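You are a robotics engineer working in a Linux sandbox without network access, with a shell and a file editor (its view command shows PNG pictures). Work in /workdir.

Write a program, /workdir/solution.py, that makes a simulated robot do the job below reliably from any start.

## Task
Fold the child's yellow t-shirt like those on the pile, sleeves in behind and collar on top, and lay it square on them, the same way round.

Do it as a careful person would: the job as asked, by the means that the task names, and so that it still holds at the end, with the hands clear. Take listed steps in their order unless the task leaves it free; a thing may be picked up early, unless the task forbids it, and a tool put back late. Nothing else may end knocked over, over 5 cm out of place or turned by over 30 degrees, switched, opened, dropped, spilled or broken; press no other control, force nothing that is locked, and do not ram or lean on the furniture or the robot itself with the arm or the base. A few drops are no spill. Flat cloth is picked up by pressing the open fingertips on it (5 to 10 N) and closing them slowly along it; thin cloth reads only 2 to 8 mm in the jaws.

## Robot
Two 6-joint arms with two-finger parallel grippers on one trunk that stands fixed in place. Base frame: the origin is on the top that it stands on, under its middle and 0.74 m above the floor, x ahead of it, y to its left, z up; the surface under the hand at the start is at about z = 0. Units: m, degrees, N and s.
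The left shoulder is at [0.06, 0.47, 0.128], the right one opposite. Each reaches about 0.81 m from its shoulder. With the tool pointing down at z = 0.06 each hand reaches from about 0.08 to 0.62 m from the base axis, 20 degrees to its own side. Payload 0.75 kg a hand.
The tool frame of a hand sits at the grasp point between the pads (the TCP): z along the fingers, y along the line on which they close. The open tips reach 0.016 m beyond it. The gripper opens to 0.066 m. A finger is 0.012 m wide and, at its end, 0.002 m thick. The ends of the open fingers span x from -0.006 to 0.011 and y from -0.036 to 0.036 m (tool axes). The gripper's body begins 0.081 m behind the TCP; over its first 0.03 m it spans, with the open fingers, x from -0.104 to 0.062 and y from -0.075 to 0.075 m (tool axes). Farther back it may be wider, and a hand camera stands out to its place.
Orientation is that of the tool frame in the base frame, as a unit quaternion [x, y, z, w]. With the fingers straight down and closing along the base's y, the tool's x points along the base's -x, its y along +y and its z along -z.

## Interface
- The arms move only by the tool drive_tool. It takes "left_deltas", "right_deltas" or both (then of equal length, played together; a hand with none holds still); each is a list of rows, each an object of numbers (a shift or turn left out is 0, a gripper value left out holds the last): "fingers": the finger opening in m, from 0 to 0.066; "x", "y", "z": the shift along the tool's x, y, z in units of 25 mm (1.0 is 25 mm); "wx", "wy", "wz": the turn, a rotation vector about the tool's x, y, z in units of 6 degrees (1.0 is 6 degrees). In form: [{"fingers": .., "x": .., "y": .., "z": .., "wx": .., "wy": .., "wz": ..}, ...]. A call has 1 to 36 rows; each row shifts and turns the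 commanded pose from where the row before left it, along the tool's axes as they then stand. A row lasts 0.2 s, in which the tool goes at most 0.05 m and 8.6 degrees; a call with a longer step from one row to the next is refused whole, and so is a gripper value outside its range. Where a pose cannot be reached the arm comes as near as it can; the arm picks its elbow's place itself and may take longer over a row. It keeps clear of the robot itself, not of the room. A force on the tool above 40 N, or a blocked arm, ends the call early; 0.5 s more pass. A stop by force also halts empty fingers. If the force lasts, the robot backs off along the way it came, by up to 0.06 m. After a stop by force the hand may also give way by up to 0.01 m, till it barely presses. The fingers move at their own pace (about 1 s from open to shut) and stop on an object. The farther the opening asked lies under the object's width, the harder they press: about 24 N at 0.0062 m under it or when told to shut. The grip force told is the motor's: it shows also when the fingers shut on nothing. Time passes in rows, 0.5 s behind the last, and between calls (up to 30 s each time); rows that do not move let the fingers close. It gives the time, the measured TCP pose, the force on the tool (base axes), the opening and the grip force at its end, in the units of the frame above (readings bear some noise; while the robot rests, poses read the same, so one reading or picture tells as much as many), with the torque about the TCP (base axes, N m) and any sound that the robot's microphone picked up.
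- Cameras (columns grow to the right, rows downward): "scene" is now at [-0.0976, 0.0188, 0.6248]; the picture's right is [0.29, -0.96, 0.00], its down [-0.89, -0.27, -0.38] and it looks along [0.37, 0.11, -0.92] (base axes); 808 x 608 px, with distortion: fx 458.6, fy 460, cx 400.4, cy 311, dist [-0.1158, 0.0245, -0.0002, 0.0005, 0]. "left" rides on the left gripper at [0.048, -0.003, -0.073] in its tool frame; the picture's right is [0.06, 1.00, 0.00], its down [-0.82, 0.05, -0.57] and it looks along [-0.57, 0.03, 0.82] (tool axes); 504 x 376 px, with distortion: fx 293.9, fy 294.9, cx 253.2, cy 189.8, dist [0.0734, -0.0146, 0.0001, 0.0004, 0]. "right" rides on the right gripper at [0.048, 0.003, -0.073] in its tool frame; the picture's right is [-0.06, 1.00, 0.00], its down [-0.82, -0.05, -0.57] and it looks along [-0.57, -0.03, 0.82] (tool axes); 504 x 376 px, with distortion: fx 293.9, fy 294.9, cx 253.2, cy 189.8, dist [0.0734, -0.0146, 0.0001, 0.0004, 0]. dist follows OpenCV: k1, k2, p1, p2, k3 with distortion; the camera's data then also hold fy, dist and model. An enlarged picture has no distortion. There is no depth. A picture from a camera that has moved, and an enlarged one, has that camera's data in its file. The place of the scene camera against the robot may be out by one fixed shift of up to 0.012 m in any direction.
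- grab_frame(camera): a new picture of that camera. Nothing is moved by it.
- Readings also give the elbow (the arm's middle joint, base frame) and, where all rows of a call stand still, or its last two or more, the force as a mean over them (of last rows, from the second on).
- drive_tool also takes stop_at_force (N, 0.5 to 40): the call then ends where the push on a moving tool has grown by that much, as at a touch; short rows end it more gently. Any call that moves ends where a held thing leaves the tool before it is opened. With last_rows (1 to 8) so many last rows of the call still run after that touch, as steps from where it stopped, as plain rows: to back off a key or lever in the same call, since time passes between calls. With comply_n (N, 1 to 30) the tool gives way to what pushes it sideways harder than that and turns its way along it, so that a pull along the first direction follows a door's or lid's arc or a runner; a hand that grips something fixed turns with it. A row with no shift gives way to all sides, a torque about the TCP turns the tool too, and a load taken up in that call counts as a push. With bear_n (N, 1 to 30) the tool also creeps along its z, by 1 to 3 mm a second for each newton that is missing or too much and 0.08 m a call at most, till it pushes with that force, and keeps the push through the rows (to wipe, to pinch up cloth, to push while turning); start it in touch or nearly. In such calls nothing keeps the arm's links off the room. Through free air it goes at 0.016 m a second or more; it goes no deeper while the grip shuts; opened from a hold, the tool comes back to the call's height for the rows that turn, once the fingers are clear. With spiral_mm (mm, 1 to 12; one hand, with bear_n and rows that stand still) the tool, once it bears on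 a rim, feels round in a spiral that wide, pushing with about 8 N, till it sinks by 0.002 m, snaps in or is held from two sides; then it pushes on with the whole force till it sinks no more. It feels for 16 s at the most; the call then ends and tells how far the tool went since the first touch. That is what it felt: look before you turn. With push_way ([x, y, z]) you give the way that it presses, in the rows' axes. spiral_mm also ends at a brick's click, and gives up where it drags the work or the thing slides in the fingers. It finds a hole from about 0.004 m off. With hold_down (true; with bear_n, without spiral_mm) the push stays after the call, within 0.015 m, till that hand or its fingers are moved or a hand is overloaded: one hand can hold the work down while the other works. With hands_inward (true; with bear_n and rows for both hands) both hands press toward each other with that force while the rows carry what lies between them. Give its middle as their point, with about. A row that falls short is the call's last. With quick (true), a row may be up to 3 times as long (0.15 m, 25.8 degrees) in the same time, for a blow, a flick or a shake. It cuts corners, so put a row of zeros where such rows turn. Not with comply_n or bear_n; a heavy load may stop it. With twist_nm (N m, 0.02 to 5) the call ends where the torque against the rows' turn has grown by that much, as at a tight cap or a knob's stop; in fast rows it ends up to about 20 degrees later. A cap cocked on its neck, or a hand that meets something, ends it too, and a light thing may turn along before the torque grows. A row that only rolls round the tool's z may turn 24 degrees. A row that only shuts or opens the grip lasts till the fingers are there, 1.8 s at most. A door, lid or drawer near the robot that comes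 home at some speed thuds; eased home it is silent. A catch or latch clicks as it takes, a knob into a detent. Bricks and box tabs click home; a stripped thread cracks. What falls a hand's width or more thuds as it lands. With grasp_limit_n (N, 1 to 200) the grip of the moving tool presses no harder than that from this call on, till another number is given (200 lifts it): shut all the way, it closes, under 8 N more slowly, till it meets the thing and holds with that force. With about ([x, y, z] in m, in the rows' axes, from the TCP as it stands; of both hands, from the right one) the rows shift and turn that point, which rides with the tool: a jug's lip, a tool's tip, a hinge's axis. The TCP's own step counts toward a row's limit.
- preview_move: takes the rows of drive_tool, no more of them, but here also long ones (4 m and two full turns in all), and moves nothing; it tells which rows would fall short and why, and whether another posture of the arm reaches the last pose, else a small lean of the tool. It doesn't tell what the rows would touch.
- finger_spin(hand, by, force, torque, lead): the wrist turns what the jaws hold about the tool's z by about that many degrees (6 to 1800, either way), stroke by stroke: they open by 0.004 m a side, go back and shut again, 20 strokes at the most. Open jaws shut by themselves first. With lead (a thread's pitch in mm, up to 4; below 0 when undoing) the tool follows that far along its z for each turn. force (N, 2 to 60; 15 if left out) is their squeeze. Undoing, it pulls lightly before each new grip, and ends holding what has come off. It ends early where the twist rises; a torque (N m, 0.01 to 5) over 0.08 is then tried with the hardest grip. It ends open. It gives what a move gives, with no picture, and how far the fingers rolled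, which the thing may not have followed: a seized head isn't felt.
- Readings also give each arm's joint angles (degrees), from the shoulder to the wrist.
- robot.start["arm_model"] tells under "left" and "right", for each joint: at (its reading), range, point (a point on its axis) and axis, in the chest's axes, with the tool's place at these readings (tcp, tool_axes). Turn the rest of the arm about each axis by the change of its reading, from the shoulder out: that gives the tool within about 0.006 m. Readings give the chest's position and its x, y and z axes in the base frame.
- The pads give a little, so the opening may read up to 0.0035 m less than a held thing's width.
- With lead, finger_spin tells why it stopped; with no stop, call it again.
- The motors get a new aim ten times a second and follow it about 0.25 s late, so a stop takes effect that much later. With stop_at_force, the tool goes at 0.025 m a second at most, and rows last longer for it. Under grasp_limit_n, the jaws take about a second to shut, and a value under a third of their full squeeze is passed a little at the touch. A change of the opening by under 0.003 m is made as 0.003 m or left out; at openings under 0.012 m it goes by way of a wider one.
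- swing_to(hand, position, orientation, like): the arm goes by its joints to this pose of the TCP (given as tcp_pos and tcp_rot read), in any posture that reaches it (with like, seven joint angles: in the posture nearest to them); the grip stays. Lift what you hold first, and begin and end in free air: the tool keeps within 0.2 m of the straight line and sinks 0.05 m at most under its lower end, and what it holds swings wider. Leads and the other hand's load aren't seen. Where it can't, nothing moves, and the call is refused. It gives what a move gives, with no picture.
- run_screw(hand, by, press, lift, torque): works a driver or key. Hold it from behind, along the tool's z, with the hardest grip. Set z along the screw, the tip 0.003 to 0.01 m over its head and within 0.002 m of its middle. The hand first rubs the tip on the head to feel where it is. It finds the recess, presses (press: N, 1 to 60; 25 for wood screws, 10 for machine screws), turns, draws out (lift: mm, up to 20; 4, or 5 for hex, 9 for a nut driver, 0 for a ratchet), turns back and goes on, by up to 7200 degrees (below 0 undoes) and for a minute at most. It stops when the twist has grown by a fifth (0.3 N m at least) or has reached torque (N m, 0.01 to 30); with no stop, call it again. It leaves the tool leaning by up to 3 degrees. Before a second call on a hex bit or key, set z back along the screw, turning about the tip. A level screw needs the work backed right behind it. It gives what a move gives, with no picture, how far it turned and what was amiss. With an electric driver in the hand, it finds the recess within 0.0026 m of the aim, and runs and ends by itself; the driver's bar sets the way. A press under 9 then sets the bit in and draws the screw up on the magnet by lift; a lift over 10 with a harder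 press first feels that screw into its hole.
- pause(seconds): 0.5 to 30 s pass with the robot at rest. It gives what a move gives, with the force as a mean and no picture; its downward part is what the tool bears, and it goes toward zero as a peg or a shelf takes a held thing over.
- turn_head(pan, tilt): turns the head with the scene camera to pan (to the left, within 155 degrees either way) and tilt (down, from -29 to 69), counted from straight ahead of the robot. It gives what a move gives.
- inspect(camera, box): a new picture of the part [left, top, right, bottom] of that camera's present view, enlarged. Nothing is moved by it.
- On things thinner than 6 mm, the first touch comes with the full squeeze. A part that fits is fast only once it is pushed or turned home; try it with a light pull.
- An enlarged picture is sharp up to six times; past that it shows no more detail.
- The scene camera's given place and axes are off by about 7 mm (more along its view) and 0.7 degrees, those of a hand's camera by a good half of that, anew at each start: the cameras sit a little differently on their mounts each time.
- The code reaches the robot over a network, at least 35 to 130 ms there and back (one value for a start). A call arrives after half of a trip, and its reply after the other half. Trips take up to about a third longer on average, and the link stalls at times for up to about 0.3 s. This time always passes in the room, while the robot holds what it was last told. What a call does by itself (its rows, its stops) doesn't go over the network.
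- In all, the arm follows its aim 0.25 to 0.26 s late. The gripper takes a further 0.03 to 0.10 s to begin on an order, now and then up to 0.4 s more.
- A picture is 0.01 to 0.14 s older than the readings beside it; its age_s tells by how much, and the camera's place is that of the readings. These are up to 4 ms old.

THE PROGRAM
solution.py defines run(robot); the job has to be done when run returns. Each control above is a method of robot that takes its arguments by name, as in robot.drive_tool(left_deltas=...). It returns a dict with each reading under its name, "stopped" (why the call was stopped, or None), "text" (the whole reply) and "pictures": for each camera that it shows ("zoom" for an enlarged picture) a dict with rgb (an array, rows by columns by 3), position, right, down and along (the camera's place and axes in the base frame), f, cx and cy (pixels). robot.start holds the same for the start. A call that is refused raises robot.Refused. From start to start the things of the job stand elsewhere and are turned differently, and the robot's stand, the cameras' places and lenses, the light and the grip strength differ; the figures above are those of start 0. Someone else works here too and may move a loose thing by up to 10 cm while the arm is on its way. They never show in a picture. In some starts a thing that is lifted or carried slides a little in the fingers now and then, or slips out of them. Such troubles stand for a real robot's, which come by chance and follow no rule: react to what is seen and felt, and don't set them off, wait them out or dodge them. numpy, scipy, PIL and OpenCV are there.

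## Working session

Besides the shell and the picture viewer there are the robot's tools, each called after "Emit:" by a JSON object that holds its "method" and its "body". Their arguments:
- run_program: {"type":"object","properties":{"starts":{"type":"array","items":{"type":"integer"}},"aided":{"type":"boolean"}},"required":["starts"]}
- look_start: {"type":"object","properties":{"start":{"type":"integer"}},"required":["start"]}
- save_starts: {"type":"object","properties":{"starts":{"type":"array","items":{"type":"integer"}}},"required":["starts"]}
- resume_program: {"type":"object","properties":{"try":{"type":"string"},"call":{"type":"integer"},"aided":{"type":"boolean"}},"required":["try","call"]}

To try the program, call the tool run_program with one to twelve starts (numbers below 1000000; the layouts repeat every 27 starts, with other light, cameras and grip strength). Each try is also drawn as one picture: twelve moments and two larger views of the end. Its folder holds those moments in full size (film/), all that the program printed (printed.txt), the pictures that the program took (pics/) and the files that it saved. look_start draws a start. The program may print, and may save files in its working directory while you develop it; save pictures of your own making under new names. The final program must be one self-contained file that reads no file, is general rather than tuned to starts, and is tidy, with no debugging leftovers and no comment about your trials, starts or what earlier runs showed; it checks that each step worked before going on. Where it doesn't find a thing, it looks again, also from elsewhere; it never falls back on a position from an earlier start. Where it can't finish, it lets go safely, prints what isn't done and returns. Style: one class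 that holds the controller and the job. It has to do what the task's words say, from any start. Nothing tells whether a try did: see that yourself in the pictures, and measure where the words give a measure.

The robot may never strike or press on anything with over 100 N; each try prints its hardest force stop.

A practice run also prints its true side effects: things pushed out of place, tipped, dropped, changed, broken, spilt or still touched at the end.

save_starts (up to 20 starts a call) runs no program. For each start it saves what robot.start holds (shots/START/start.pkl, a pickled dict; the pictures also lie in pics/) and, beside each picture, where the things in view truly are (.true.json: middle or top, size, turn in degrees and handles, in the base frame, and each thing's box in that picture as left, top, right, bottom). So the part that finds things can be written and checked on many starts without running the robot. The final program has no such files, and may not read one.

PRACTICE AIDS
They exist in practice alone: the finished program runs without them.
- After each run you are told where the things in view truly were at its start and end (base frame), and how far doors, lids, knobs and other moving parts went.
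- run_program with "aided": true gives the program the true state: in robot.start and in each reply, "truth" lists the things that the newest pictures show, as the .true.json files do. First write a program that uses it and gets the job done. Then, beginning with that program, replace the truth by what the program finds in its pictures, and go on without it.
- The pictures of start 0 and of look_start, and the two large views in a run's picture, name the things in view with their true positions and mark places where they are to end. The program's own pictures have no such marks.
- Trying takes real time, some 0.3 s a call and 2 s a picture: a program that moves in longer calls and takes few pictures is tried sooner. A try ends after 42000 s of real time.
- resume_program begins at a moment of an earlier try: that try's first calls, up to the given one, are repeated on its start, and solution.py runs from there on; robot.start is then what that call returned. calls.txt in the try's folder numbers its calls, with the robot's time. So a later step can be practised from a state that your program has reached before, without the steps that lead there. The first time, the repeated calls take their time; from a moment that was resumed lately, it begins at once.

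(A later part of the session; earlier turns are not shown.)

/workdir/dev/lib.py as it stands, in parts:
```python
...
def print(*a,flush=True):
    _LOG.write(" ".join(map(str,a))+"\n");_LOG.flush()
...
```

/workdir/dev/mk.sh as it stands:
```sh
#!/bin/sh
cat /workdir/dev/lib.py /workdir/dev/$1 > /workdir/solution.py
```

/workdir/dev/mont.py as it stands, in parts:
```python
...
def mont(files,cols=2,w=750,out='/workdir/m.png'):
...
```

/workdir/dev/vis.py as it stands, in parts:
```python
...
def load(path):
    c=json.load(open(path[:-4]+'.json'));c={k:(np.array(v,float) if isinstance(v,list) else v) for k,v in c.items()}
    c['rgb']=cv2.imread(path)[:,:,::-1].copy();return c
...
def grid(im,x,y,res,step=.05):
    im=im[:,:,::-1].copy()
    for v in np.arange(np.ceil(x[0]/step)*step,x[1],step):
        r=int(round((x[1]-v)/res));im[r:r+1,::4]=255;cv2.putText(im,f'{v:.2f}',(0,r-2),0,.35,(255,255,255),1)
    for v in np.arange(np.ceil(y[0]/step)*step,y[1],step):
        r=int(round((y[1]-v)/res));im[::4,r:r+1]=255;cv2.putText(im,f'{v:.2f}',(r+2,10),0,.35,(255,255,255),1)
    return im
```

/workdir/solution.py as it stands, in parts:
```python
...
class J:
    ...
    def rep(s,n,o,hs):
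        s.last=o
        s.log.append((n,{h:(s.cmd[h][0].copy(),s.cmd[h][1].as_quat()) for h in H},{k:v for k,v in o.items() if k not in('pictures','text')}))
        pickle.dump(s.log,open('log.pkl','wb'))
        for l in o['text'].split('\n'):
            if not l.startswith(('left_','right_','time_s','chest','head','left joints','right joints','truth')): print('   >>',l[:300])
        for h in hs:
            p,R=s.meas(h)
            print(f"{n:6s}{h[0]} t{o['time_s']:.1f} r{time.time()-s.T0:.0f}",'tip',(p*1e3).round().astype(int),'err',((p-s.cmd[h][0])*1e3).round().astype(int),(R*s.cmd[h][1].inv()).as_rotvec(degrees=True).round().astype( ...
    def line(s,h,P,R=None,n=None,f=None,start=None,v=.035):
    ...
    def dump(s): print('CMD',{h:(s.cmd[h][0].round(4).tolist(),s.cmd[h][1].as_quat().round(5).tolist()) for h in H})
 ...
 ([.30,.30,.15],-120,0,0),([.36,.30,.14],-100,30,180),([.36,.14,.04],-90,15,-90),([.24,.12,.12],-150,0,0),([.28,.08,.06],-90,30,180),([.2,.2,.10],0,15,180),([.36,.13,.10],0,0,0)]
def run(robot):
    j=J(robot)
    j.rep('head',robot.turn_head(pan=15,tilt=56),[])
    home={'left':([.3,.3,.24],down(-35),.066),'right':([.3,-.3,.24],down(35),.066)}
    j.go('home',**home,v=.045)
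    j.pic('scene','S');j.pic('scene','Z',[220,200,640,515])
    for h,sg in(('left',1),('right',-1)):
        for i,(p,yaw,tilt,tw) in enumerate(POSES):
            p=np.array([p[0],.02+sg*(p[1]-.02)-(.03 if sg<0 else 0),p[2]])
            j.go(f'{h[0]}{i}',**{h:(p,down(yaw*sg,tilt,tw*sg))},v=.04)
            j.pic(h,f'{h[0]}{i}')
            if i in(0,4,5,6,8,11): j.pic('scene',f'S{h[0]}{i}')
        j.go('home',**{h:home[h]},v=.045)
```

```bash
cd /workdir/dev; cat > core.py <<'E'
"""Folds the yellow t-shirt like those on the pile and lays it square on top of them."""
import cv2
import numpy as np
from scipy.ndimage import map_coordinates
from scipy.optimize import least_squares
from scipy.spatial.transform import Rotation

HANDS = ("left", "right")
UP = np.array([0.0, 0.0, 1.0])
TIP = np.array([0.0, 0.0, 0.016])       # fingertips in the tool frame
OPEN = 0.066
CLOTH_Z = 0.002                         # height of flat cloth on the table
GRID = np.stack(np.meshgrid(np.arange(0.0, 0.6, 0.001), np.arange(-0.45, 0.65, 0.001), 0.0,
                            indexing="ij"), -1)[:, :, 0]


def heading(degrees):
    return np.array([np.cos(np.radians(degrees)), np.sin(np.radians(degrees)), 0.0])


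def bearing(vector):
    return np.degrees(np.arctan2(vector[1], vector[0]))


def turn(rotvec):
    return cv2.Rodrigues(np.asarray(rotvec, float))[0]


def rotvec(matrix):
    return Rotation.from_matrix(matrix).as_rotvec()


def fingers_down(yaw, tilt=0.0, toward=0.0):
    """Tool axes: the hand camera faces the heading yaw, the fingers lean by tilt to the heading toward."""
    return turn(np.radians(tilt) * heading(toward - 90)) @ turn(np.radians(yaw) * UP) @ np.diag([-1.0, 1.0, -1.0])


class ShirtFolder:
    """Poses are the true ones of the point between the fingertips, as (position, axes)."""

    def __init__(self, robot):
        self.robot = robot
        self.state = robot.start
        self.joint_error = {hand: np.zeros(7) for hand in HANDS}
        self.mount_error = {camera: np.zeros(6) for camera in HANDS + ("scene",)}
        self.command, self.goal, self.trim = {}, {}, {}
        for hand in HANDS:
            self.resync(hand)

    # ---------------------------------------------------------------- kinematics

    def joints(self, hand):
        return np.radians(self.state[hand + "_joint angles"])

    def chain(self, hand, joints):
        """The tool's pose, and a point and the axis of each joint, at these joint angles."""
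        model = self.robot.start["arm_model"][hand]
        axes, shift = np.eye(3), np.array(self.robot.start["chest position"], float)
        hinges = []
        for angle, point, axis in zip(joints - np.radians(model["at"]), np.array(model["point"]), np.array(model["axis"])):
            hinges.append((axes @ point + shift, axes @ axis))
            step = turn(angle * axis)
            shift, axes = shift + axes @ (point - step @ point), axes @ step
        return axes @ model["tcp"] + shift, axes @ np.transpose(model["tool_axes"]), np.array(hinges)

    @staticmethod
    def displacement(hinges, angles):
        """The rigid motion that the hand makes when the joints turn on by these angles."""
        axes, shift = np.eye(3), np.zeros(3)
        for (point, axis), angle in zip(hinges, angles):
            step = turn(angle * axis)
            shift, axes = shift + axes @ (point - step @ point), axes @ step
        return shift, axes

    def solve(self, hand, position, axes, joints):
        """Joint angles near the given ones for a pose of the tool."""
        for _ in range(6):
            at, turned, hinges = self.chain(hand, joints)
            miss = np.r_[position - at, 0.2 * rotvec(axes @ turned.T)]
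            slope = np.c_[np.cross(hinges[:, 1], at - hinges[:, 0]), 0.2 * hinges[:, 1]]
            joints = joints + slope @ np.linalg.solve(slope.T @ slope + 1e-4 * np.eye(6), miss)
        return joints

    def reading(self, hand):
        return np.array(self.state[hand + "_tcp_pos"]), Rotation.from_quat(self.state[hand + "_tcp_rot"]).as_matrix()

    def pose(self, hand):
        position, axes = self.reading(hand)
        shift, turned = self.displacement(self.chain(hand, self.joints(hand))[2], self.joint_error[hand])
        return turned @ (position + axes @ TIP) + shift, turned @ axes

    def resync(self, hand):
        self.command[hand], self.goal[hand], self.trim[hand] = self.reading(hand), self.pose(hand), np.zeros(3)

    # ---------------------------------------------------------------- motion

    def follow(self, paths):
        """Plays a list of (position, axes, opening) for each hand, one row each."""
        count = max(map(len, paths.values()))
        for first in range(0, count, 36):
            rows = {}
            for hand, path in paths.items():
                joints = self.joints(hand) + self.joint_error[hand]
                rows[hand + "_deltas"] = []
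                for index in range(first, min(count, first + 36)):
                    position, axes, opening = path[min(index, len(path) - 1)]
                    self.goal[hand] = position, axes
                    position = position + self.trim[hand] - axes @ TIP
                    joints = self.solve(hand, position, axes, joints)
                    shift, turned = self.displacement(self.chain(hand, joints)[2], -self.joint_error[hand])
                    before, self.command[hand] = self.command[hand], (turned @ position + shift, turned @ axes)
                    step = np.r_[before[1].T @ (self.command[hand][0] - before[0]) / 0.025,
                                 np.degrees(rotvec(before[1].T @ self.command[hand][1])) / 6]
                    row = dict(zip(("x", "y", "z", "wx", "wy", "wz"), step.round(5).tolist()))
                    if opening is not None:
                        row["fingers"] = round(float(opening), 5)
                    rows[hand + "_deltas"].append(row)
            self.state = self.robot.drive_tool(**rows)
            if self.state["stopped"] or "out of reach" in self.state["text"]:
                for hand in paths:
                    self.resync(hand)
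                return False
        return True

    def move(self, goals, step=0.035):
        """Takes each hand straight to its (position, axes, opening); None keeps the axes or the opening."""
        spans = {}
        for hand, (position, axes, _) in goals.items():
            start, turned = self.goal[hand]
            spans[hand] = position - start, np.zeros(3) if axes is None else rotvec(axes @ turned.T)
        count = max(int(max(np.linalg.norm(shift) / step, np.degrees(np.linalg.norm(swing)) / 6.5)) + 1
                    for shift, swing in spans.values())
        return self.follow({hand: [(self.goal[hand][0] + shift * part, turn(swing * part) @ self.goal[hand][1], goals[hand][2])
                                   for part in np.arange(1, count + 1) / count]
                            for hand, (shift, swing) in spans.items()})

    def settle(self, hands, weights=(1.0, 1.0, 1.0)):
        """Takes out what friction in the joints leaves between the goal and the hand."""
        for _ in range(2):
            misses = {hand: (self.goal[hand][0] - self.pose(hand)[0]) * weights for hand in hands}
            misses = {hand: miss for hand, miss in misses.items() if np.linalg.norm(miss) > 0.0025}
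            if not misses:
                return
            for hand, miss in misses.items():
                self.trim[hand] = np.clip(self.trim[hand] + 0.8 * miss, -0.015, 0.015)
            self.follow({hand: [(*self.goal[hand], None)] for hand in misses})

    def park(self, hands=HANDS):
        """Takes the hands up and aside, out of the scene camera's view of the work."""
        goals = {}
        for hand in hands:
            side = 1 if hand == "left" else -1
            self.trim[hand] = np.zeros(3)
            goals[hand] = np.array([0.33, side * 0.30, 0.24]), fingers_down(-35 * side), OPEN
        self.move(goals, 0.04)

    # ---------------------------------------------------------------- cameras

    def picture(self, camera, box=None):
        """A picture with the camera's place as the robot gives it."""
        reply = self.robot.inspect(camera=camera, box=box) if box else self.robot.grab_frame(camera=camera)
        shot = next(iter(reply["pictures"].values()))
        lens = np.array([[shot["f"], 0, shot["cx"]], [0, shot.get("fy", shot["f"]), shot["cy"]], [0, 0, 1]])
        axes = Rotation.from_matrix(np.transpose([shot["right"], shot["down"], shot["along"]])).as_matrix()
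        hinges = self.chain(camera, self.joints(camera))[2] if camera in HANDS else None
        return dict(camera=camera, rgb=shot["rgb"], lens=lens, dist=np.array(shot.get("dist", np.zeros(5)), float),
                    given=(np.array(shot["position"]), axes), hinges=hinges)

    def place(self, view):
        """The true position and axes of the camera that took the picture."""
        position, axes = view["given"]
        error = self.mount_error[view["camera"]]
        position, axes = position + axes @ error[3:], axes @ turn(error[:3])
        if view["hinges"] is None:
            return position, axes
        shift, turned = self.displacement(view["hinges"], self.joint_error[view["camera"]])
        return turned @ position + shift, turned @ axes

    def project(self, view, points):
        position, axes = self.place(view)
        local = (points - position) @ axes
        flat = local[..., :2] / np.maximum(local[..., 2:], 1e-6)
        square = np.minimum((flat ** 2).sum(-1, keepdims=True), 2.0)
        flat = flat * (1 + view["dist"][0] * square + view["dist"][1] * square ** 2)
        return flat * np.diag(view["lens"])[:2] + view["lens"][:2, 2]

    @staticmethod
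    def rays(view, pixels):
        flat = cv2.undistortPoints(pixels.astype(float)[:, None], view["lens"], view["dist"])[:, 0]
        return np.c_[flat, np.ones(len(flat))]

    def meet(self, view, rays, height):
        """Where rays of the camera meet a level plane."""
        position, axes = self.place(view)
        rays = rays @ axes.T
        return position + rays * ((height - position[2]) / rays[:, 2:])

    def close_up(self, points, margin=0.05):
        """An enlarged scene picture of the surroundings of these points."""
        low, high = points.min(0) - margin, points.max(0) + margin
        pixels = self.project(self.overview, np.array([[x, y, 0] for x in (low[0], high[0]) for y in (low[1], high[1])]))
        size = self.overview["rgb"].shape[1::-1]
        return self.picture("scene", np.r_[pixels.min(0).clip(0, size), pixels.max(0).clip(0, size)].astype(int).tolist())

    @staticmethod
    def largest(mask):
        count, labels, stats, _ = cv2.connectedComponentsWithStats(mask.astype(np.uint8))
        return labels == (1 + np.argmax(stats[1:, cv2.CC_STAT_AREA]) if count > 1 else -1)

    @staticmethod
    def yellow(rgb):
        hue, saturation, value = cv2.split(cv2.cvtColor(cv2.GaussianBlur(rgb, (0, 0), 0.7), cv2.COLOR_RGB2HSV))
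        return (hue > 14) & (hue < 36) & (saturation > 120) & (value > 40)

    def from_above(self, view, image, height):
        """The image laid out on the millimetre grid of a level plane."""
        pixels = self.project(view, GRID + height * UP).astype(np.float32)
        return cv2.remap(image, pixels[..., 0], pixels[..., 1], cv2.INTER_LINEAR)

    def cloth(self, view, height=CLOTH_Z):
        """The grid cells that the yellow shirt covers."""
        mask = self.from_above(view, self.yellow(view["rgb"]).astype(np.uint8) * 255, height) > 127
        return self.largest(cv2.morphologyEx(mask.astype(np.uint8), cv2.MORPH_OPEN, np.ones((3, 3))))

    # ---------------------------------------------------------------- calibration

    def outline(self, view):
        """Rays to the shirt's edge in a hand camera's picture, but for where fingers hide it."""
        mask = self.largest(self.yellow(view["rgb"]))
        if mask.mean() < 0.02:
            return np.zeros((0, 3))
        value = view["rgb"].max(2)
        hidden = cv2.dilate((value < 0.55 * np.median(value[mask])).astype(np.uint8), np.ones((9, 9)))
        hidden[:4], hidden[-4:], hidden[:, :4], hidden[:, -4:] = 1, 1, 1, 1
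        edge = max(cv2.findContours(mask.astype(np.uint8), cv2.RETR_EXTERNAL, cv2.CHAIN_APPROX_NONE)[0], key=len)[::6, 0]
        edge = edge[hidden[edge[:, 1], edge[:, 0]] == 0]
        if len(edge) == 0:
            return np.zeros((0, 3))
        rays = self.rays(view, edge)
        return rays[(rays @ view["given"][1][2]) / np.linalg.norm(rays, axis=1) < -0.4]

    def fit_errors(self, scene, views):
        """Joint and camera errors that make all pictures agree on the shirt's edge; gives the misfit left."""
        mask = cv2.morphologyEx(self.largest(self.yellow(scene["rgb"])).astype(np.uint8), cv2.MORPH_CLOSE, np.ones((5, 5)))
        distance = cv2.distanceTransform(1 - mask, cv2.DIST_L2, 5) - cv2.distanceTransform(mask, cv2.DIST_L2, 5)
        distance = cv2.GaussianBlur(distance, (0, 0), 1.5).astype(float) * 1.15 * scene["given"][0][2] / scene["lens"][0, 0]
        outlines = [self.outline(view) for view in views]
        arm = np.r_[np.radians([1.5, 1.0, 0.01, 1.0, 3.0, 1.5, 2.0]), np.radians([0.3] * 3), [0.003] * 3]
        spread = np.r_[arm, arm, np.radians([0.5] * 3), [0.008] * 3]

        def misfit(errors):
            parts = np.split(errors * spread, [7, 13, 20, 26])
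            self.joint_error = dict(left=parts[0], right=parts[2])
            self.mount_error = dict(left=parts[1], right=parts[3], scene=parts[4])
            points = np.vstack([self.meet(view, rays, CLOTH_Z) for view, rays in zip(views, outlines)])
            return map_coordinates(distance, self.project(scene, points).T[::-1], order=1, mode="nearest")

        def cost(errors, reach):
            miss = misfit(errors) / reach
            return np.r_[np.sign(miss) * np.sqrt(np.log1p(miss ** 2)) * reach / 0.006, errors]

        errors = np.zeros(len(spread))
        for reach in (0.02, 0.006, 0.002):
            errors = least_squares(cost, errors, args=(reach,), max_nfev=12).x
        return np.median(np.abs(misfit(errors)))

    # ---------------------------------------------------------------- the shirt

    def measure_shirt(self, mask):
        """Axes, ends and sleeve tips of the shirt as it lies open, or None if the shape is no such shirt."""
        points = GRID[mask]
        if len(points) < 30000:
            return None
        centre, sample = points.mean(0), points[::37]

        def symmetry(angle):
            across = heading(angle + 90)
            mirrored = sample - 2 * np.outer((sample - centre) @ across, across)
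            return map_coordinates(mask.astype(np.float32), ((mirrored - GRID[0, 0]) * 1000).T[:2], order=1).mean()

        angle = max(np.arange(0, 180, 3.0), key=symmetry)
        angle = max(angle + np.arange(-3, 3, 0.2), key=symmetry)
        if symmetry(angle) < 0.9:
            return None
        along, across = heading(angle), heading(angle + 90)
        if (points[np.argmax(np.abs((points - centre) @ across))] - centre) @ along > 0:
            along, across = -along, -across
        u, v = (points - centre) @ along, (points - centre) @ across
        return dict(collar=centre + u.min() * along, along=along, across=across,
                    length=np.percentile(u, 99.9) - u.min(),
                    half_width=np.percentile(np.abs(v[u > 0.6 * u.max()]), 99.5),
                    tips={side: points[np.argmax(side * v - 0.27 * u)] for side in (1, -1)})
E
cat > t6.py <<'E'
import sys,glob,re,pickle,json,time,types
from core import *
np.set_printoptions(suppress=True,precision=1,linewidth=170)
def shot(f):
    c=json.load(open(f[:-4]+'.json'));c['rgb']=cv2.imread(f)[:,:,::-1].copy();return c
def view(j,cam,f,state=None):
    if state: j.state=state
    j.robot.grab_frame=lambda camera:{'pictures':{'a':shot(f)}}
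    return j.picture(cam)
KEY=[([.156,-.2,0],(-90,40,-90)),([.16,.04,.01],(-90,60,-90)),([.42,.09,0],(0,0,0)),([.09,.09,0],(0,0,0)),([.26,.02,0],(90,0,0)),([.38,.36,.05],(-90,40,180))]
def keyerr(j):
    out=[]
    for h,sg in(('left',1),('right',-1)):
        for p,(a,b,c) in KEY[:6 if sg>0 else 4]:
            p=np.array([p[0],.02+sg*(p[1]-.02),p[2]]);R=fingers_down(a*sg,b,c*sg)
            q=np.radians(j.robot.start[h+'_joint angles'])
            for _ in range(6): q=j.solve(h,p-R@TIP,R,q)
            s,t=j.displacement(j.chain(h,q)[2],j.joint_error[h]);out.append((t@p+s-p)*1e3)
    return np.array(out)
if __name__=='__main__':
  for s in(0,1,2):
    d=f'../runs/010_start{s}/';S=pickle.load(open(f'../shots/{s}/start.pkl','rb'))
    L={n:o for n,c,o in pickle.load(open(d+'log.pkl','rb'))}
    j=ShirtFolder(types.SimpleNamespace(start=S));sc=view(j,'scene',d+'p02_Z.png');V={}
    for f in sorted(glob.glob(d+'p*.png')):
        k=re.match(r'p\d+_([lr]\d+)\.png',f.split('/')[-1])
        if k: k=k[1];V[k]=view(j,'left' if k[0]=='l' else 'right',f,L[k])
    for sub in(range(14),(0,1,2,4,5,7,9,11),(0,1,2,4,9,11),(0,2,4,5,8,10),(0,1,3,4,5,8,10,12)):
        t=time.time();r=j.fit_errors(sc,[v for k,v in V.items() if int(k[1:]) in sub]);e=keyerr(j)
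        m=j.measure_shirt(j.cloth(sc))
        if len(sub)==14: e0=e;print(s,e.round().tolist())
        print(sub,round(r*1e3,2),round(time.time()-t),np.linalg.norm(e-e0,axis=1),(m['collar']*1e3)[:2],round(bearing(m['along']),1),round(m['length'],3),round(m['half_width'],3),m['tips'][1][:2]*1e3,m['tips'][-1][:2]*1e3)
E
python3 t6.py
```

```text
0 [[-21.0, -11.0, 2.0], [-2.0, -4.0, 5.0], [2.0, -14.0, -1.0], [-3.0, -14.0, 0.0], [-2.0, -14.0, -0.0], [8.0, 0.0, -9.0], [9.0, -2.0, -5.0], [2.0, -3.0, 0.0], [2.0, -3.0, -4.0], [2.0, -1.0, -3.0]]
range(0, 14) 0.73 3 [0. 0. 0. 0. 0. 0. 0. 0. 0. 0.] [71.5 22.4] -0.6 0.357 0.134 [166. 236.] [ 163. -194.]
(0, 1, 2, 4, 5, 7, 9, 11) 0.61 2 [1.4 0.9 1.2 1.  1.2 1.  1.2 1.1 0.9 0.9] [72.5 23.2] -0.6 0.357 0.134 [168. 238.] [ 163. -194.]
(0, 1, 2, 4, 9, 11) 0.5 1 [1.1 1.5 0.9 0.9 0.9 0.9 2.  1.8 1.7 1.4] [71.8 22. ] -0.2 0.358 0.134 [166. 238.] [ 165. -195.]
(0, 2, 4, 5, 8, 10) 0.63 1 [1.4 1.4 1.6 1.4 1.6 1.7 3.9 2.3 2.8 2.1] [68.8 22.1] -0.2 0.357 0.134 [165. 238.] [ 161. -194.]
(0, 1, 3, 4, 5, 8, 10, 12) 0.71 2 [3.6 2.7 4.5 3.5 4.3 5.1 6.2 4.4 4.7 3.6] [68.  22.1] 0.0 0.356 0.134 [161. 238.] [ 161. -194.]
1 [[1.0, 3.0, -3.0], [-8.0, 4.0, -3.0], [-7.0, -0.0, -1.0], [-6.0, 4.0, -1.0], [-7.0, 2.0, -1.0], [-4.0, -7.0, 4.0], [-11.0, -0.0, 1.0], [-2.0, 2.0, 8.0], [-4.0, 1.0, 4.0], [-2.0, -0.0, 3.0]]
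range(0, 14) 0.86 3 [0. 0. 0. 0. 0. 0. 0. 0. 0. 0.] [63. 21.] 0.0 0.358 0.134 [156. 237.] [ 159. -196.]
(0, 1, 2, 4, 5, 7, 9, 11) 0.85 2 [3.9 3.2 3.4 2.7 3.2 2.6 0.4 0.5 0.3 0.3] [63.  21.3] 0.0 0.358 0.134 [158. 238.] [ 157. -195.]
(0, 1, 2, 4, 9, 11) 0.73 1 [1.7 2.7 1.8 1.6 1.7 1.6 1.9 1.4 1.3 1. ] [63.  21.3] 0.0 0.358 0.134 [157. 238.] [ 158. -196.]
(0, 2, 4, 5, 8, 10) 0.75 1 [0.7 1.8 0.7 1.2 0.8 1.  2.2 2.9 2.2 1.8] [63.8 21.6] 0.2 0.355 0.133 [156. 237.] [ 159. -194.]
(0, 1, 3, 4, 5, 8, 10, 12) 0.77 2 [2.6 2.4 2.3 1.8 2.2 1.7 2.1 3.6 2.5 2.1] [64.8 21.4] 0.2 0.357 0.134 [158. 238.] [ 161. -195.]
2 [[-13.0, -1.0, -4.0], [-18.0, 1.0, -6.0], [-2.0, -3.0, -3.0], [-2.0, -1.0, -2.0], [-3.0, -2.0, -3.0], [-1.0, 2.0, -5.0], [-7.0, -2.0, -10.0], [-15.0, -4.0, -2.0], [-2.0, -2.0, -6.0], [1.0, -3.0, -4.0]]
range(0, 14) 0.54 3 [0. 0. 0. 0. 0. 0. 0. 0. 0. 0.] [63.8 19.7] -0.2 0.356 0.134 [159. 235.] [ 157. -197.]
(0, 1, 2, 4, 5, 7, 9, 11) 0.52 2 [1.1 1.  1.  0.9 1.  0.8 0.4 1.3 0.4 0.4] [64. 19.] 0.0 0.357 0.134 [159. 235.] [ 157. -197.]
(0, 1, 2, 4, 9, 11) 0.6 1 [0.4 2.4 0.3 0.7 0.4 0.7 0.3 1.1 0.3 0.4] [64.  19.3] 0.0 0.356 0.134 [158. 235.] [ 157. -197.]
(0, 2, 4, 5, 8, 10) 0.58 1 [0.9 3.4 0.7 1.  0.8 1.  0.5 2.1 0.5 0.7] [64.  19.4] 0.0 0.357 0.134 [158. 235.] [ 156. -196.]
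(0, 1, 3, 4, 5, 8, 10, 12) 0.48 2 [1.3 2.9 1.3 1.1 1.2 1.5 1.5 0.5 1.6 1.3] [63.  19.7] 0.0 0.355 0.133 [158. 235.] [ 156. -195.]
```

```bash
cd /workdir/dev; python3 - <<'E'
s=open('core.py').read()
s=s.replace("""        self.state = robot.start
""","""        self.state = robot.start
        self.model = robot.start["arm_model"]
        self.chest = np.array(robot.start["chest position"], float)
""").replace("""model = self.robot.start["arm_model"][hand]
        axes, shift = np.eye(3), np.array(self.robot.start["chest position"], float)""","""model = self.model[hand]
        axes, shift = np.eye(3), self.chest""")
open('core.py','w').write(s)
E
cat > harness.py <<'E'

import time as _t, pickle as _p, base64 as _b, zlib as _z
_LOG=open("log.txt","w");_T0=_t.time();_print=print
def log(*a):
    _LOG.write(" ".join(str((x*1e3).round().astype(int)) if isinstance(x,np.ndarray) else f"{x:.4f}" if isinstance(x,float) else str(x) for x in a)+"\n");_LOG.flush()
def print(*a):
    _print(*a);log("PRINT",*a)
class Count:
    def __init__(s,r): s._r=r;s.start=r.start;s.n=0;s.Refused=r.Refused
    def __getattr__(s,k):
        f=getattr(s._r,k)
        def g(**a):
            s.n+=1;return f(**a)
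        return g
class Dev(ShirtFolder):
    def __init__(s,robot):
        r=Count(robot);s.npic=0
        if STATE:
            s.__dict__.update(_p.loads(_z.decompress(_b.b64decode(STATE))));r.n=s.ncall;s.robot=r
        else: super().__init__(r)
    def checkpoint(s,name):
        s.ncall=s.robot.n;d={k:v for k,v in s.__dict__.items() if k!='robot'}
        d['state']={k:v for k,v in s.state.items() if k not in('pictures','truth')}
        d['overview']=dict(s.overview,rgb=s.overview['rgb']*0)
        _p.dump(d,open(f'ck_{name}.pkl','wb'));log('== CHECKPOINT',name,'call',s.ncall)
    def follow(s,paths,**k):
        import sys
        f=sys._getframe(1);n=f.f_code.co_name
        while n in('move','follow'): f=f.f_back;n=f.f_code.co_name
        ok=super().follow(paths,**k);o=s.state
        for l in o['text'].split('\n'):
            if not l.startswith(('left_','right_','time_s','chest','head','left joints','right joints','truth')): log('   >>',l[:200])
        if n not in('calibrate','park') or not ok:
          for h in paths:
            p,R=s.pose(h)
            log(f"#{s.robot.n} {n[:9]} {h[0]} t{o['time_s']:.0f} r{_t.time()-_T0:.0f}",p,'e',p-s.goal[h][0],'F',o[h+'_ft_force'],'op',round(o[h+'_opening']*1e3,1).__str__(),o['stopped'] or '')
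        return ok
    def picture(s,camera,box=None):
        import sys
        f=sys._getframe(1);n=f.f_code.co_name
        while n in('close_up','picture','look','snap'): f=f.f_back;n=f.f_code.co_name
        v=super().picture(camera,box);s.npic+=1;name=f'p{s.npic:02d}_{n}_{camera[0]}'
        cv2.imwrite(name+'.png',v['rgb'][:,:,::-1])
        _p.dump((dict(v,rgb=None),s.place(v),s.joint_error,s.mount_error),open(name+'.pkl','wb'))
        if n!='calibrate': log('   pic',name)
        return v
    def truth(s):
        for t in s.robot.grab_frame(camera='scene').get('truth',[]): log('TRUTH',t)
E
cat > mk.py <<'E'
"""mk.py experiment.py [run checkpoint]"""
import sys,base64,zlib,pickle
d='/workdir/dev/';st='None'
if len(sys.argv)>2:
    b=open(f'/workdir/runs/{sys.argv[2]}/ck_{sys.argv[3]}.pkl','rb').read();st=repr(base64.b64encode(zlib.compress(b)).decode())
    print('resume',sys.argv[2],'call',pickle.loads(b)['ncall'])
core=open(d+'core.py').read().split('\n\ndef run(robot)')[0]
src=core+f'\nSTATE={st}\n'+open(d+'harness.py').read()+open(d+sys.argv[1]).read()
compile(src,'s','exec');open('/workdir/solution.py','w').write(src)
E
cat > tv.py <<'E'
"""tv.py x0 x1 y0 y1 z cols pics: calibrated top views"""
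import sys,pickle,os;sys.path.insert(0,'/workdir/dev')
from core import *;from mont import mont;from vis import grid
def loadv(f):
    v,pl,je,me=pickle.load(open(f[:-4]+'.pkl','rb'));v['rgb']=cv2.imread(f)[:,:,::-1].copy()
    j=ShirtFolder.__new__(ShirtFolder);j.joint_error=je;j.mount_error=me;return j,v
def top(f,x,y,z,res):
    j,v=loadv(f);X,Y=np.meshgrid(np.arange(x[1],x[0],-res),np.arange(y[1],y[0],-res),indexing='ij')
    uv=j.project(v,np.stack([X,Y,X*0+z],-1)).astype(np.float32);im=grid(cv2.remap(v['rgb'],uv[...,0],uv[...,1],cv2.INTER_CUBIC),x,y,res)
    cv2.putText(im,f.split('/')[-2][:3]+' '+os.path.basename(f)[:-4],(30,im.shape[0]-6),0,.45,(255,255,255),1,cv2.LINE_AA);return im
if __name__=='__main__':
    a=list(map(float,sys.argv[1:6]));cols=int(sys.argv[6]);res=max(.0006,(a[3]-a[2])*cols/1600)
    ims=[top(f,a[:2],a[2:4],a[4],res) for f in sys.argv[7:]];mont(ims,cols,ims[0].shape[1])
E
cat >> core.py <<'E'

    def calibrate(self):
        """Shows the shirt to both hand cameras from several postures, and fits the arms' errors to that."""
        # shift from the shirt's middle (ahead, to the hand's own side, up), yaw, tilt, toward
        postures = [((0.13, 0.11, 0.10), 0, 0, 0), ((-0.03, 0.13, 0.12), 60, 0, 0), ((-0.01, 0.14, 0.15), -90, 0, 0),
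                    ((0.13, 0.12, 0.06), -90, 15, -90), ((0.05, 0.06, 0.07), -90, 30, 180),
                    ((-0.06, -0.10, 0.08), -90, 35, -90), ((-0.07, -0.16, 0.05), -90, 40, -90)]
        cloth = GRID[self.cloth(self.overview)]
        scene, views = self.close_up(cloth), []
        for hand, side in zip(HANDS, (1, -1)):
            for shift, yaw, tilt, toward in postures:
                position = cloth.mean(0) + np.multiply(shift, [1, side, 1])
                self.move({hand: (position, fingers_down(side * yaw, tilt, side * toward), OPEN)}, 0.04)
                views.append(self.picture(hand))
            self.move({hand: (position + 0.1 * UP, None, None)})
            self.park([hand])
        misfit = self.fit_errors(scene, views)
        for hand in HANDS:
            self.goal[hand] = self.pose(hand)
        return misfit

    def press(self, points, force=5.0):
        """Sets the open fingertips down at these points till they bear with about this force."""
        free = {hand: np.clip(self.state[hand + "_ft_force"][2], 2, 5) for hand in points}
        self.move({hand: (point - 0.002 * UP, None, None) for hand, point in points.items()}, 0.008)
        for _ in range(5):
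            missing = {hand: force + free[hand] - self.state[hand + "_ft_force"][2] for hand in points}
            deeper = {hand: (self.goal[hand][0] - UP * min(0.0009 * miss + 0.0005, 0.005), None, None)
                      for hand, miss in missing.items() if miss > 1.2}
            if not deeper:
                return
            self.move(deeper)

    def shut(self, hands, shift=np.zeros(3)):
        """Closes the fingers slowly; tells whether all of the hands hold cloth."""
        parts = np.minimum(np.arange(1, 9) / 6, 1)
        self.follow({hand: [(self.goal[hand][0] + shift * part + 0.0002 * UP * (index % 2), self.goal[hand][1],
                             self.state[hand + "_opening"] * (1 - part)) for index, part in enumerate(parts)]
                     for hand in hands})
        return all(map(self.holds, hands))

    def holds(self, hand):
        return self.state[hand + "_opening"] > 0.0007

    def edges(self, mask, side, stations):
        """How far the cloth reaches to one side of the shirt's middle line, at distances from the collar."""
        offset = GRID[mask] - self.shirt["collar"]
        u, v = offset @ self.shirt["along"], side * offset @ self.shirt["across"]
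        return np.array([v[np.abs(u - station) < 0.004].max(initial=0) for station in stations])
E
cat > f1.py <<'E'
class X(Dev):
    def snap(s): return s.close_up(np.array([[.06,-.16,0],[.44,.2,0]]),.03)
    def fold_side(s,side,dx,travel,want=.077):
        sh=s.shirt;hand='right' if side>0 else 'left';out=side*sh['across'];yaw=bearing(out);way=heading(yaw+15*side)
        tip=sh['tips'][side];R=fingers_down(yaw,40,yaw)
        s.move({hand:(tip-.01*way+.1*UP,R,OPEN)},.04)
        s.move({hand:(tip-.01*way+.028*UP,R,None)},.025)
        C=GRID[s.cloth(s.picture(hand))];C=C[np.linalg.norm(C-tip,axis=1)<.04];seen=C[np.argmax(C@way)];log('tip',tip,seen)
        b=seen-.008*way
        s.move({hand:(b+.02*UP,R,.036)},.005);s.settle([hand],(1,1,0))
        s.press({hand:b+.005*UP})
        log('held',s.shut([hand]))
        b=s.pose(hand)[0]*[1,1,0];s.trim[hand][:]=0
        ph=np.linspace(0,np.pi,15)[1:];d=travel/2
        s.follow({hand:[(b+out*d*(np.cos(t)-1)+sh['along']*dx*t/np.pi+UP*(.006+(.8*d+.012)*np.sin(t)+.014*t/np.pi),fingers_down(yaw,40+20*t/np.pi,yaw),0) for t in ph]})
        st=np.arange(.04,.35,.04);ut=(tip-sh['collar'])@sh['along']
        for i in range(3):
            m=s.cloth(s.snap(),.008);e=s.edges(m,side,st);log('edge',e,'other',s.edges(m,-side,st[-2:]))
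            k,a=np.polyfit(st-ut,e,1);log('line',a,k)
            if i==2 or (abs(a-want)<.003 and abs(k)<.02): break
            s.move({hand:(s.goal[hand][0]-out*np.clip(1.7*(a-want),-.01,.04)-sh['along']*np.clip(.25*k,-.015,.015),None,None)},.01)
        p,R=s.goal[hand]
        s.move({hand:(p-.005*out+.003*UP,R,.025)},.002)
        s.move({hand:(s.goal[hand][0]+.07*UP-.04*out,None,None)},.025)
        s.park([hand])
        m=s.cloth(s.snap(),.008);log('edge',s.edges(m,side,st),'other',s.edges(m,-side,st))
def run(robot):
    s=X(robot)
    s.state=s.robot.turn_head(pan=15,tilt=56);s.park();s.overview=s.picture('scene')
    log('misfit',s.calibrate(),s.joint_error,s.mount_error)
    s.shirt=s.measure_shirt(s.cloth(s.close_up(GRID[s.cloth(s.overview)])));log(s.shirt)
    s.checkpoint('cal')
    s.fold_side(1,.015,.2);s.checkpoint('one')
    s.fold_side(-1,.015,.2);s.checkpoint('two')
E
python3 mk.py f1.py
```

```text
(no output)
```

Emit:
{"method": "run_program", "body": {"starts": [0,1,2], "aided": true}}

```text
start 0: the program ran to its end; ended at 105 s after 76 calls; force stops 0; side effects: none; picture: runs/011_start0/film.png
truly, at the start (base frame, m): yellow t-shirt middle [0.241, 0.02, 0.002], its own corners (two of the hem, then the upper outer ends) [[0.424, 0.155, 0.002], [0.423, -0.114, 0.005], [0.154, -0.189, 0.003], [0.154, 0.229, 0.003]], the middle of its top edge [0.081, 0.02, 0.002], 100% lying open; folded pink t-shirt middle [0.295, 0.366, 0.03], turned 113.0 degrees; folded teal t-shirt middle [0.295, 0.369, 0.01], turned 110.0 degrees
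truly, at the end (base frame, m): yellow t-shirt middle [0.223, 0.024, 0.008], its own corners (two of the hem, then the upper outer ends) [[0.41, 0.103, 0.013], [0.4, -0.017, 0.007], [0.13, 0.014, 0.031], [0.146, 0.027, 0.013]], the middle of its top edge [0.062, 0.026, 0.002], 56% lying open; folded pink t-shirt middle [0.295, 0.366, 0.03], turned 113.0 degrees; folded teal t-shirt middle [0.295, 0.369, 0.01], turned 110.0 degrees

start 1: the program ran to its end; ended at 107 s after 76 calls; force stops 0; side effects: none; picture: runs/011_start1/film.png
truly, at the start (base frame, m): yellow t-shirt middle [0.241, 0.02, 0.002], its own corners (two of the hem, then the upper outer ends) [[0.424, 0.155, 0.002], [0.423, -0.114, 0.005], [0.154, -0.189, 0.003], [0.154, 0.229, 0.003]], the middle of its top edge [0.081, 0.02, 0.002], 100% lying open; folded pink t-shirt middle [0.255, 0.354, 0.03], turned 64.0 degrees; folded teal t-shirt middle [0.262, 0.362, 0.01], turned 62.0 degrees
truly, at the end (base frame, m): yellow t-shirt middle [0.22, 0.019, 0.007], its own corners (two of the hem, then the upper outer ends) [[0.4, 0.105, 0.012], [0.402, -0.039, 0.007], [0.136, 0.006, 0.028], [0.158, -0.032, 0.015]], the middle of its top edge [0.059, 0.007, 0.002], 56% lying open; folded pink t-shirt middle [0.255, 0.354, 0.03], turned 64.0 degrees; folded teal t-shirt middle [0.262, 0.362, 0.01], turned 62.0 degrees

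start 2: the program ran to its end; ended at 103 s after 77 calls; force stops 0; side effects: none; picture: runs/011_start2/film.png
truly, at the start (base frame, m): yellow t-shirt middle [0.241, 0.02, 0.002], its own corners (two of the hem, then the upper outer ends) [[0.423, 0.155, 0.002], [0.424, -0.114, 0.005], [0.154, -0.189, 0.003], [0.153, 0.229, 0.003]], the middle of its top edge [0.081, 0.02, 0.002], 100% lying open; folded pink t-shirt middle [0.312, 0.305, 0.03], turned 93.0 degrees; folded teal t-shirt middle [0.313, 0.313, 0.01], turned 91.0 degrees
truly, at the end (base frame, m): yellow t-shirt middle [0.22, 0.016, 0.008], its own corners (two of the hem, then the upper outer ends) [[0.398, 0.083, 0.006], [0.408, -0.04, 0.01], [0.144, 0.009, 0.033], [0.119, 0.017, 0.014]], the middle of its top edge [0.059, 0.008, 0.002], 55% lying open; folded pink t-shirt middle [0.312, 0.305, 0.03], turned 93.0 degrees; folded teal t-shirt middle [0.313, 0.313, 0.01], turned 91.0 degrees
```

```bash
cd /workdir; cat runs/011_start0/log.txt | cut -c1-200; for s in 1 2; do grep -E "edge|line|tip|held|misfit" runs/011_start$s/log.txt | cut -c1-150; done; python3 dev/tv.py 0 .47 -.16 .2 .005 4 $(for s in 0 1 2; do ls runs/011_start$s/p*_s.png | tail -n +4 | awk '{a[NR]=$0} END{print a[1], a[int(NR/2)], a[int(NR/2)+1], a[NR]}'; done)
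```

```text
   pic p01_run_s
misfit 0.0007 {'left': array([ 5.35275240e-02,  8.93458293e-03,  6.03365225e-24, -9.63644164e-03,
       -8.83115544e-02, -4.38693700e-02, -1.96065473e-02]), 'right': array([-1.75804630e-02,  9.29262147e-03, -8.91351517e-25, -5.88837286e-03,
        3.26971743e-02,  9.31957885e-03, -7.43257049e-03])} {'left': array([-0.00205924, -0.00376075, -0.00159261, -0.00300431, -0.00059839,
       -0.00198946]), 'right': array([ 3.10685131e-03,  2.23864384e-04,  1.68811976e-04, -1.23037998e-03,
        1.09485360e-05,  2.18754047e-03]), 'scene': array([-0.00939297,  0.00590193,  0.00987655,  0.00970664,  0.00502814,
       -0.00341135])}
   pic p17_run_s
{'collar': array([0.06932095, 0.02197146, 0.        ]), 'along': array([ 0.99997563, -0.00698126,  0.        ]), 'across': array([0.00698126, 0.99997563, 0.        ]), 'length': np.float64(0.357363958
== CHECKPOINT cal call 37
#38 fold_side r t52 r48 [168 226  95] e [ 2 -3 -5] F [-3.5, -18.8, -1.3] op 65.9 
#39 fold_side r t53 r48 [168 229  31] e [2 1 3] F [0.2, 3.2, 2.9] op 65.9 
   pic p18_fold_side_r
tip [164 238   0] [165 236   0]
#41 fold_side r t54 r50 [168 230  24] e [1 2 4] F [0.0, 3.4, 3.4] op 36.0 
#42 press r t56 r60 [168 231   7] e [1 2 4] F [0.1, 3.0, 3.0] op 36.0 
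#43 press r t56 r70 [169 231   6] e [2 3 8] F [0.1, 4.7, 5.0] op 36.0 
#44 press r t57 r83 [169 232   5] e [ 2  4 11] F [-1.8, -3.3, 6.4] op 36.0 
#45 press r t58 r95 [169 233   6] e [ 2  5 13] F [-0.8, -1.1, 7.1] op 35.8 
#46 press r t59 r109 [169 233   5] e [ 2  5 15] F [-2.2, -6.0, 9.1] op 35.8 
#47 shut r t67 r229 [176 233   5] e [ 9  5 15] F [0.0, -3.0, 7.3] op 2.9 
held True
#48 fold_side r t70 r288 [190  37  26] e [1 4 6] F [0.5, 2.7, 4.1] op 2.9 
   pic p19_fold_side_s
edge [ 64  70  75  79  85  92  97 104] other [130 131]
line 0.0711 0.1409
#50 fold_side r t71 r309 [178  41  21] e [ 4 -2  1] F [-0.5, -6.1, 3.0] op 2.9 
   pic p20_fold_side_s
edge [ 65  71  76  79  85  91  96 102] other [130 131]
line 0.0719 0.1299
#52 fold_side r t72 r332 [163  49  20] e [ 4 -3  0] F [0.0, -7.1, 3.8] op 2.9 
   pic p21_fold_side_s
edge [ 73  78  82  86  90  96 100 105] other [127 128]
line 0.0790 0.1136
#54 fold_side r t74 r355 [163  49  19] e [ 3  2 -4] F [1.8, 6.2, -4.8] op 24.9 
#55 fold_side r t75 r376 [158  10  88] e [-1  3 -5] F [1.2, 7.7, -4.6] op 24.9 
   pic p22_fold_side_s
edge [ 73  78  82  86  90  96 100 105] other [157 202 179 124 125 125 127 128]
== CHECKPOINT one call 57
#58 fold_side l t82 r388 [ 167 -181   93] e [ 3  5 -7] F [-4.5, 11.5, -0.2] op 65.9 
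#59 fold_side l t83 r388 [ 167 -185   29] e [3 0 1] F [0.7, -1.4, 2.9] op 65.9 
   pic p23_fold_side_l
tip [ 161 -195    0] [ 145 -180    0]
#61 fold_side l t85 r401 [ 154 -171    5] e [  7   2 -15] F [4.4, -12.6, -3.1] op 35.8 
#62 settle l t86 r412 [ 148 -172    5] e [  1   1 -15] F [5.0, -10.7, -2.7] op 35.8 
#63 press l t87 r430 [ 149 -174    6] e [ 2 -2  3] F [0.2, -2.7, 4.6] op 36.0 
#64 press l t88 r442 [ 149 -175    5] e [ 2 -3  5] F [0.0, -0.5, 4.8] op 36.0 
#65 press l t89 r457 [ 149 -176    5] e [ 2 -3  7] F [0.5, -2.6, 6.7] op 36.0 
#66 shut l t93 r530 [ 144 -177    5] e [-3 -4  7] F [-1.6, 6.5, 6.2] op 2.5 
held True
#67 fold_side l t96 r588 [161  21  24] e [ 1 -3  4] F [0.9, -2.6, 4.0] op 2.5 
   pic p24_fold_side_s
edge [65 67 69 72 76 79 82 85] other [ 97 102]
line 0.0679 0.0738
#69 fold_side l t98 r616 [150  16  20] e [5 3 0] F [-1.0, 4.1, 3.7] op 2.5 
   pic p25_fold_side_s
edge [67 67 67 67 69 70 72 75] other [ 96 101]
line 0.0669 0.0268
#71 fold_side l t99 r642 [144   8  20] e [6 4 0] F [-0.3, 6.2, 3.2] op 2.5 
   pic p26_fold_side_s
edge [73 72 71 70 70 70 70 71] other [ 97 102]
line 0.0716 -0.0085
#73 fold_side l t100 r670 [142   7  20] e [ 3 -1 -3] F [2.0, -5.0, 0.0] op 25.3 
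#74 fold_side l t102 r692 [140  46  90] e [ 1 -3 -3] F [1.7, -7.7, -4.7] op 25.5 
   pic p27_fold_side_s
edge [74 73 72 73 73 73 73 73] other [ 66  72  76  81  86  93  97 102]
== CHECKPOINT two call 76
misfit 0.0007 {'left': array([-9.33345878e-03,  1.31406111e-03,  6.61284757e-23,  1.57071730e-03,
{'collar': array([0.061    , 0.0222529, 0.       ]), 'along': array([1.00000000e+00, 4.65049133e-17, 0.00000000e+00]), 'across': array([6.123234e-17, 
tip [154 239   0] [154 237   0]
held True
edge [ 78  82  85  89  94  99 103 109] other [126 126]
line 0.0826 0.1098
edge [ 70  74  76  81  86  94  99 107] other [127 126]
line 0.0742 0.1318
edge [ 73  77  79  84  91  96 102 108] other [126 125]
line 0.0774 0.1274
edge [ 72  76  79  84  91  97 103 109] other [164 215 192 131 129 128 126 125]
tip [ 155 -195    0] [ 145 -193    0]
held True
edge [71 74 76 78 82 86 89 92] other [ 99 105]
line 0.0747 0.0762
edge [72 74 76 78 82 85 88 91] other [ 99 105]
line 0.0750 0.0696
edge [74 75 75 76 75 77 78 77] other [ 98 105]
line 0.0751 0.0122
edge [74 75 75 76 76 78 79 78] other [ 64  68  73  79  87  92  99 106]
misfit 0.0007 {'left': array([ 2.74776875e-02,  8.27898966e-03,  3.47759313e-23, -7.66438117e-04,
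{'collar': array([0.063     , 0.02206556, 0.        ]), 'along': array([1.00000000e+00, 4.65049133e-17, 0.00000000e+00]), 'across': array([6.123234e-1
tip [157 238   0] [156 237   0]
held True
edge [ 69  73  78  83  88  92  98 104] other [126 126]
line 0.0749 0.1241
edge [ 69  73  78  82  88  91  98 103] other [126 126]
line 0.0747 0.1214
edge [71 74 76 78 80 82 85 86] other [126 126]
line 0.0743 0.0536
edge [71 74 76 78 81 85 87 89] other [134 203 195 170 127 126 126 126]
tip [ 157 -194    0] [ 156 -188    0]
held True
edge [64 69 72 75 79 82 86 89] other [84 86]
line 0.0695 0.0875
edge [69 73 75 77 79 81 83 86] other [82 85]
line 0.0731 0.0563
edge [76 78 79 80 81 81 83 85] other [84 87]
line 0.0780 0.0283
edge [76 78 78 79 80 81 83 85] other [58 63 66 70 76 81 86 89]
```

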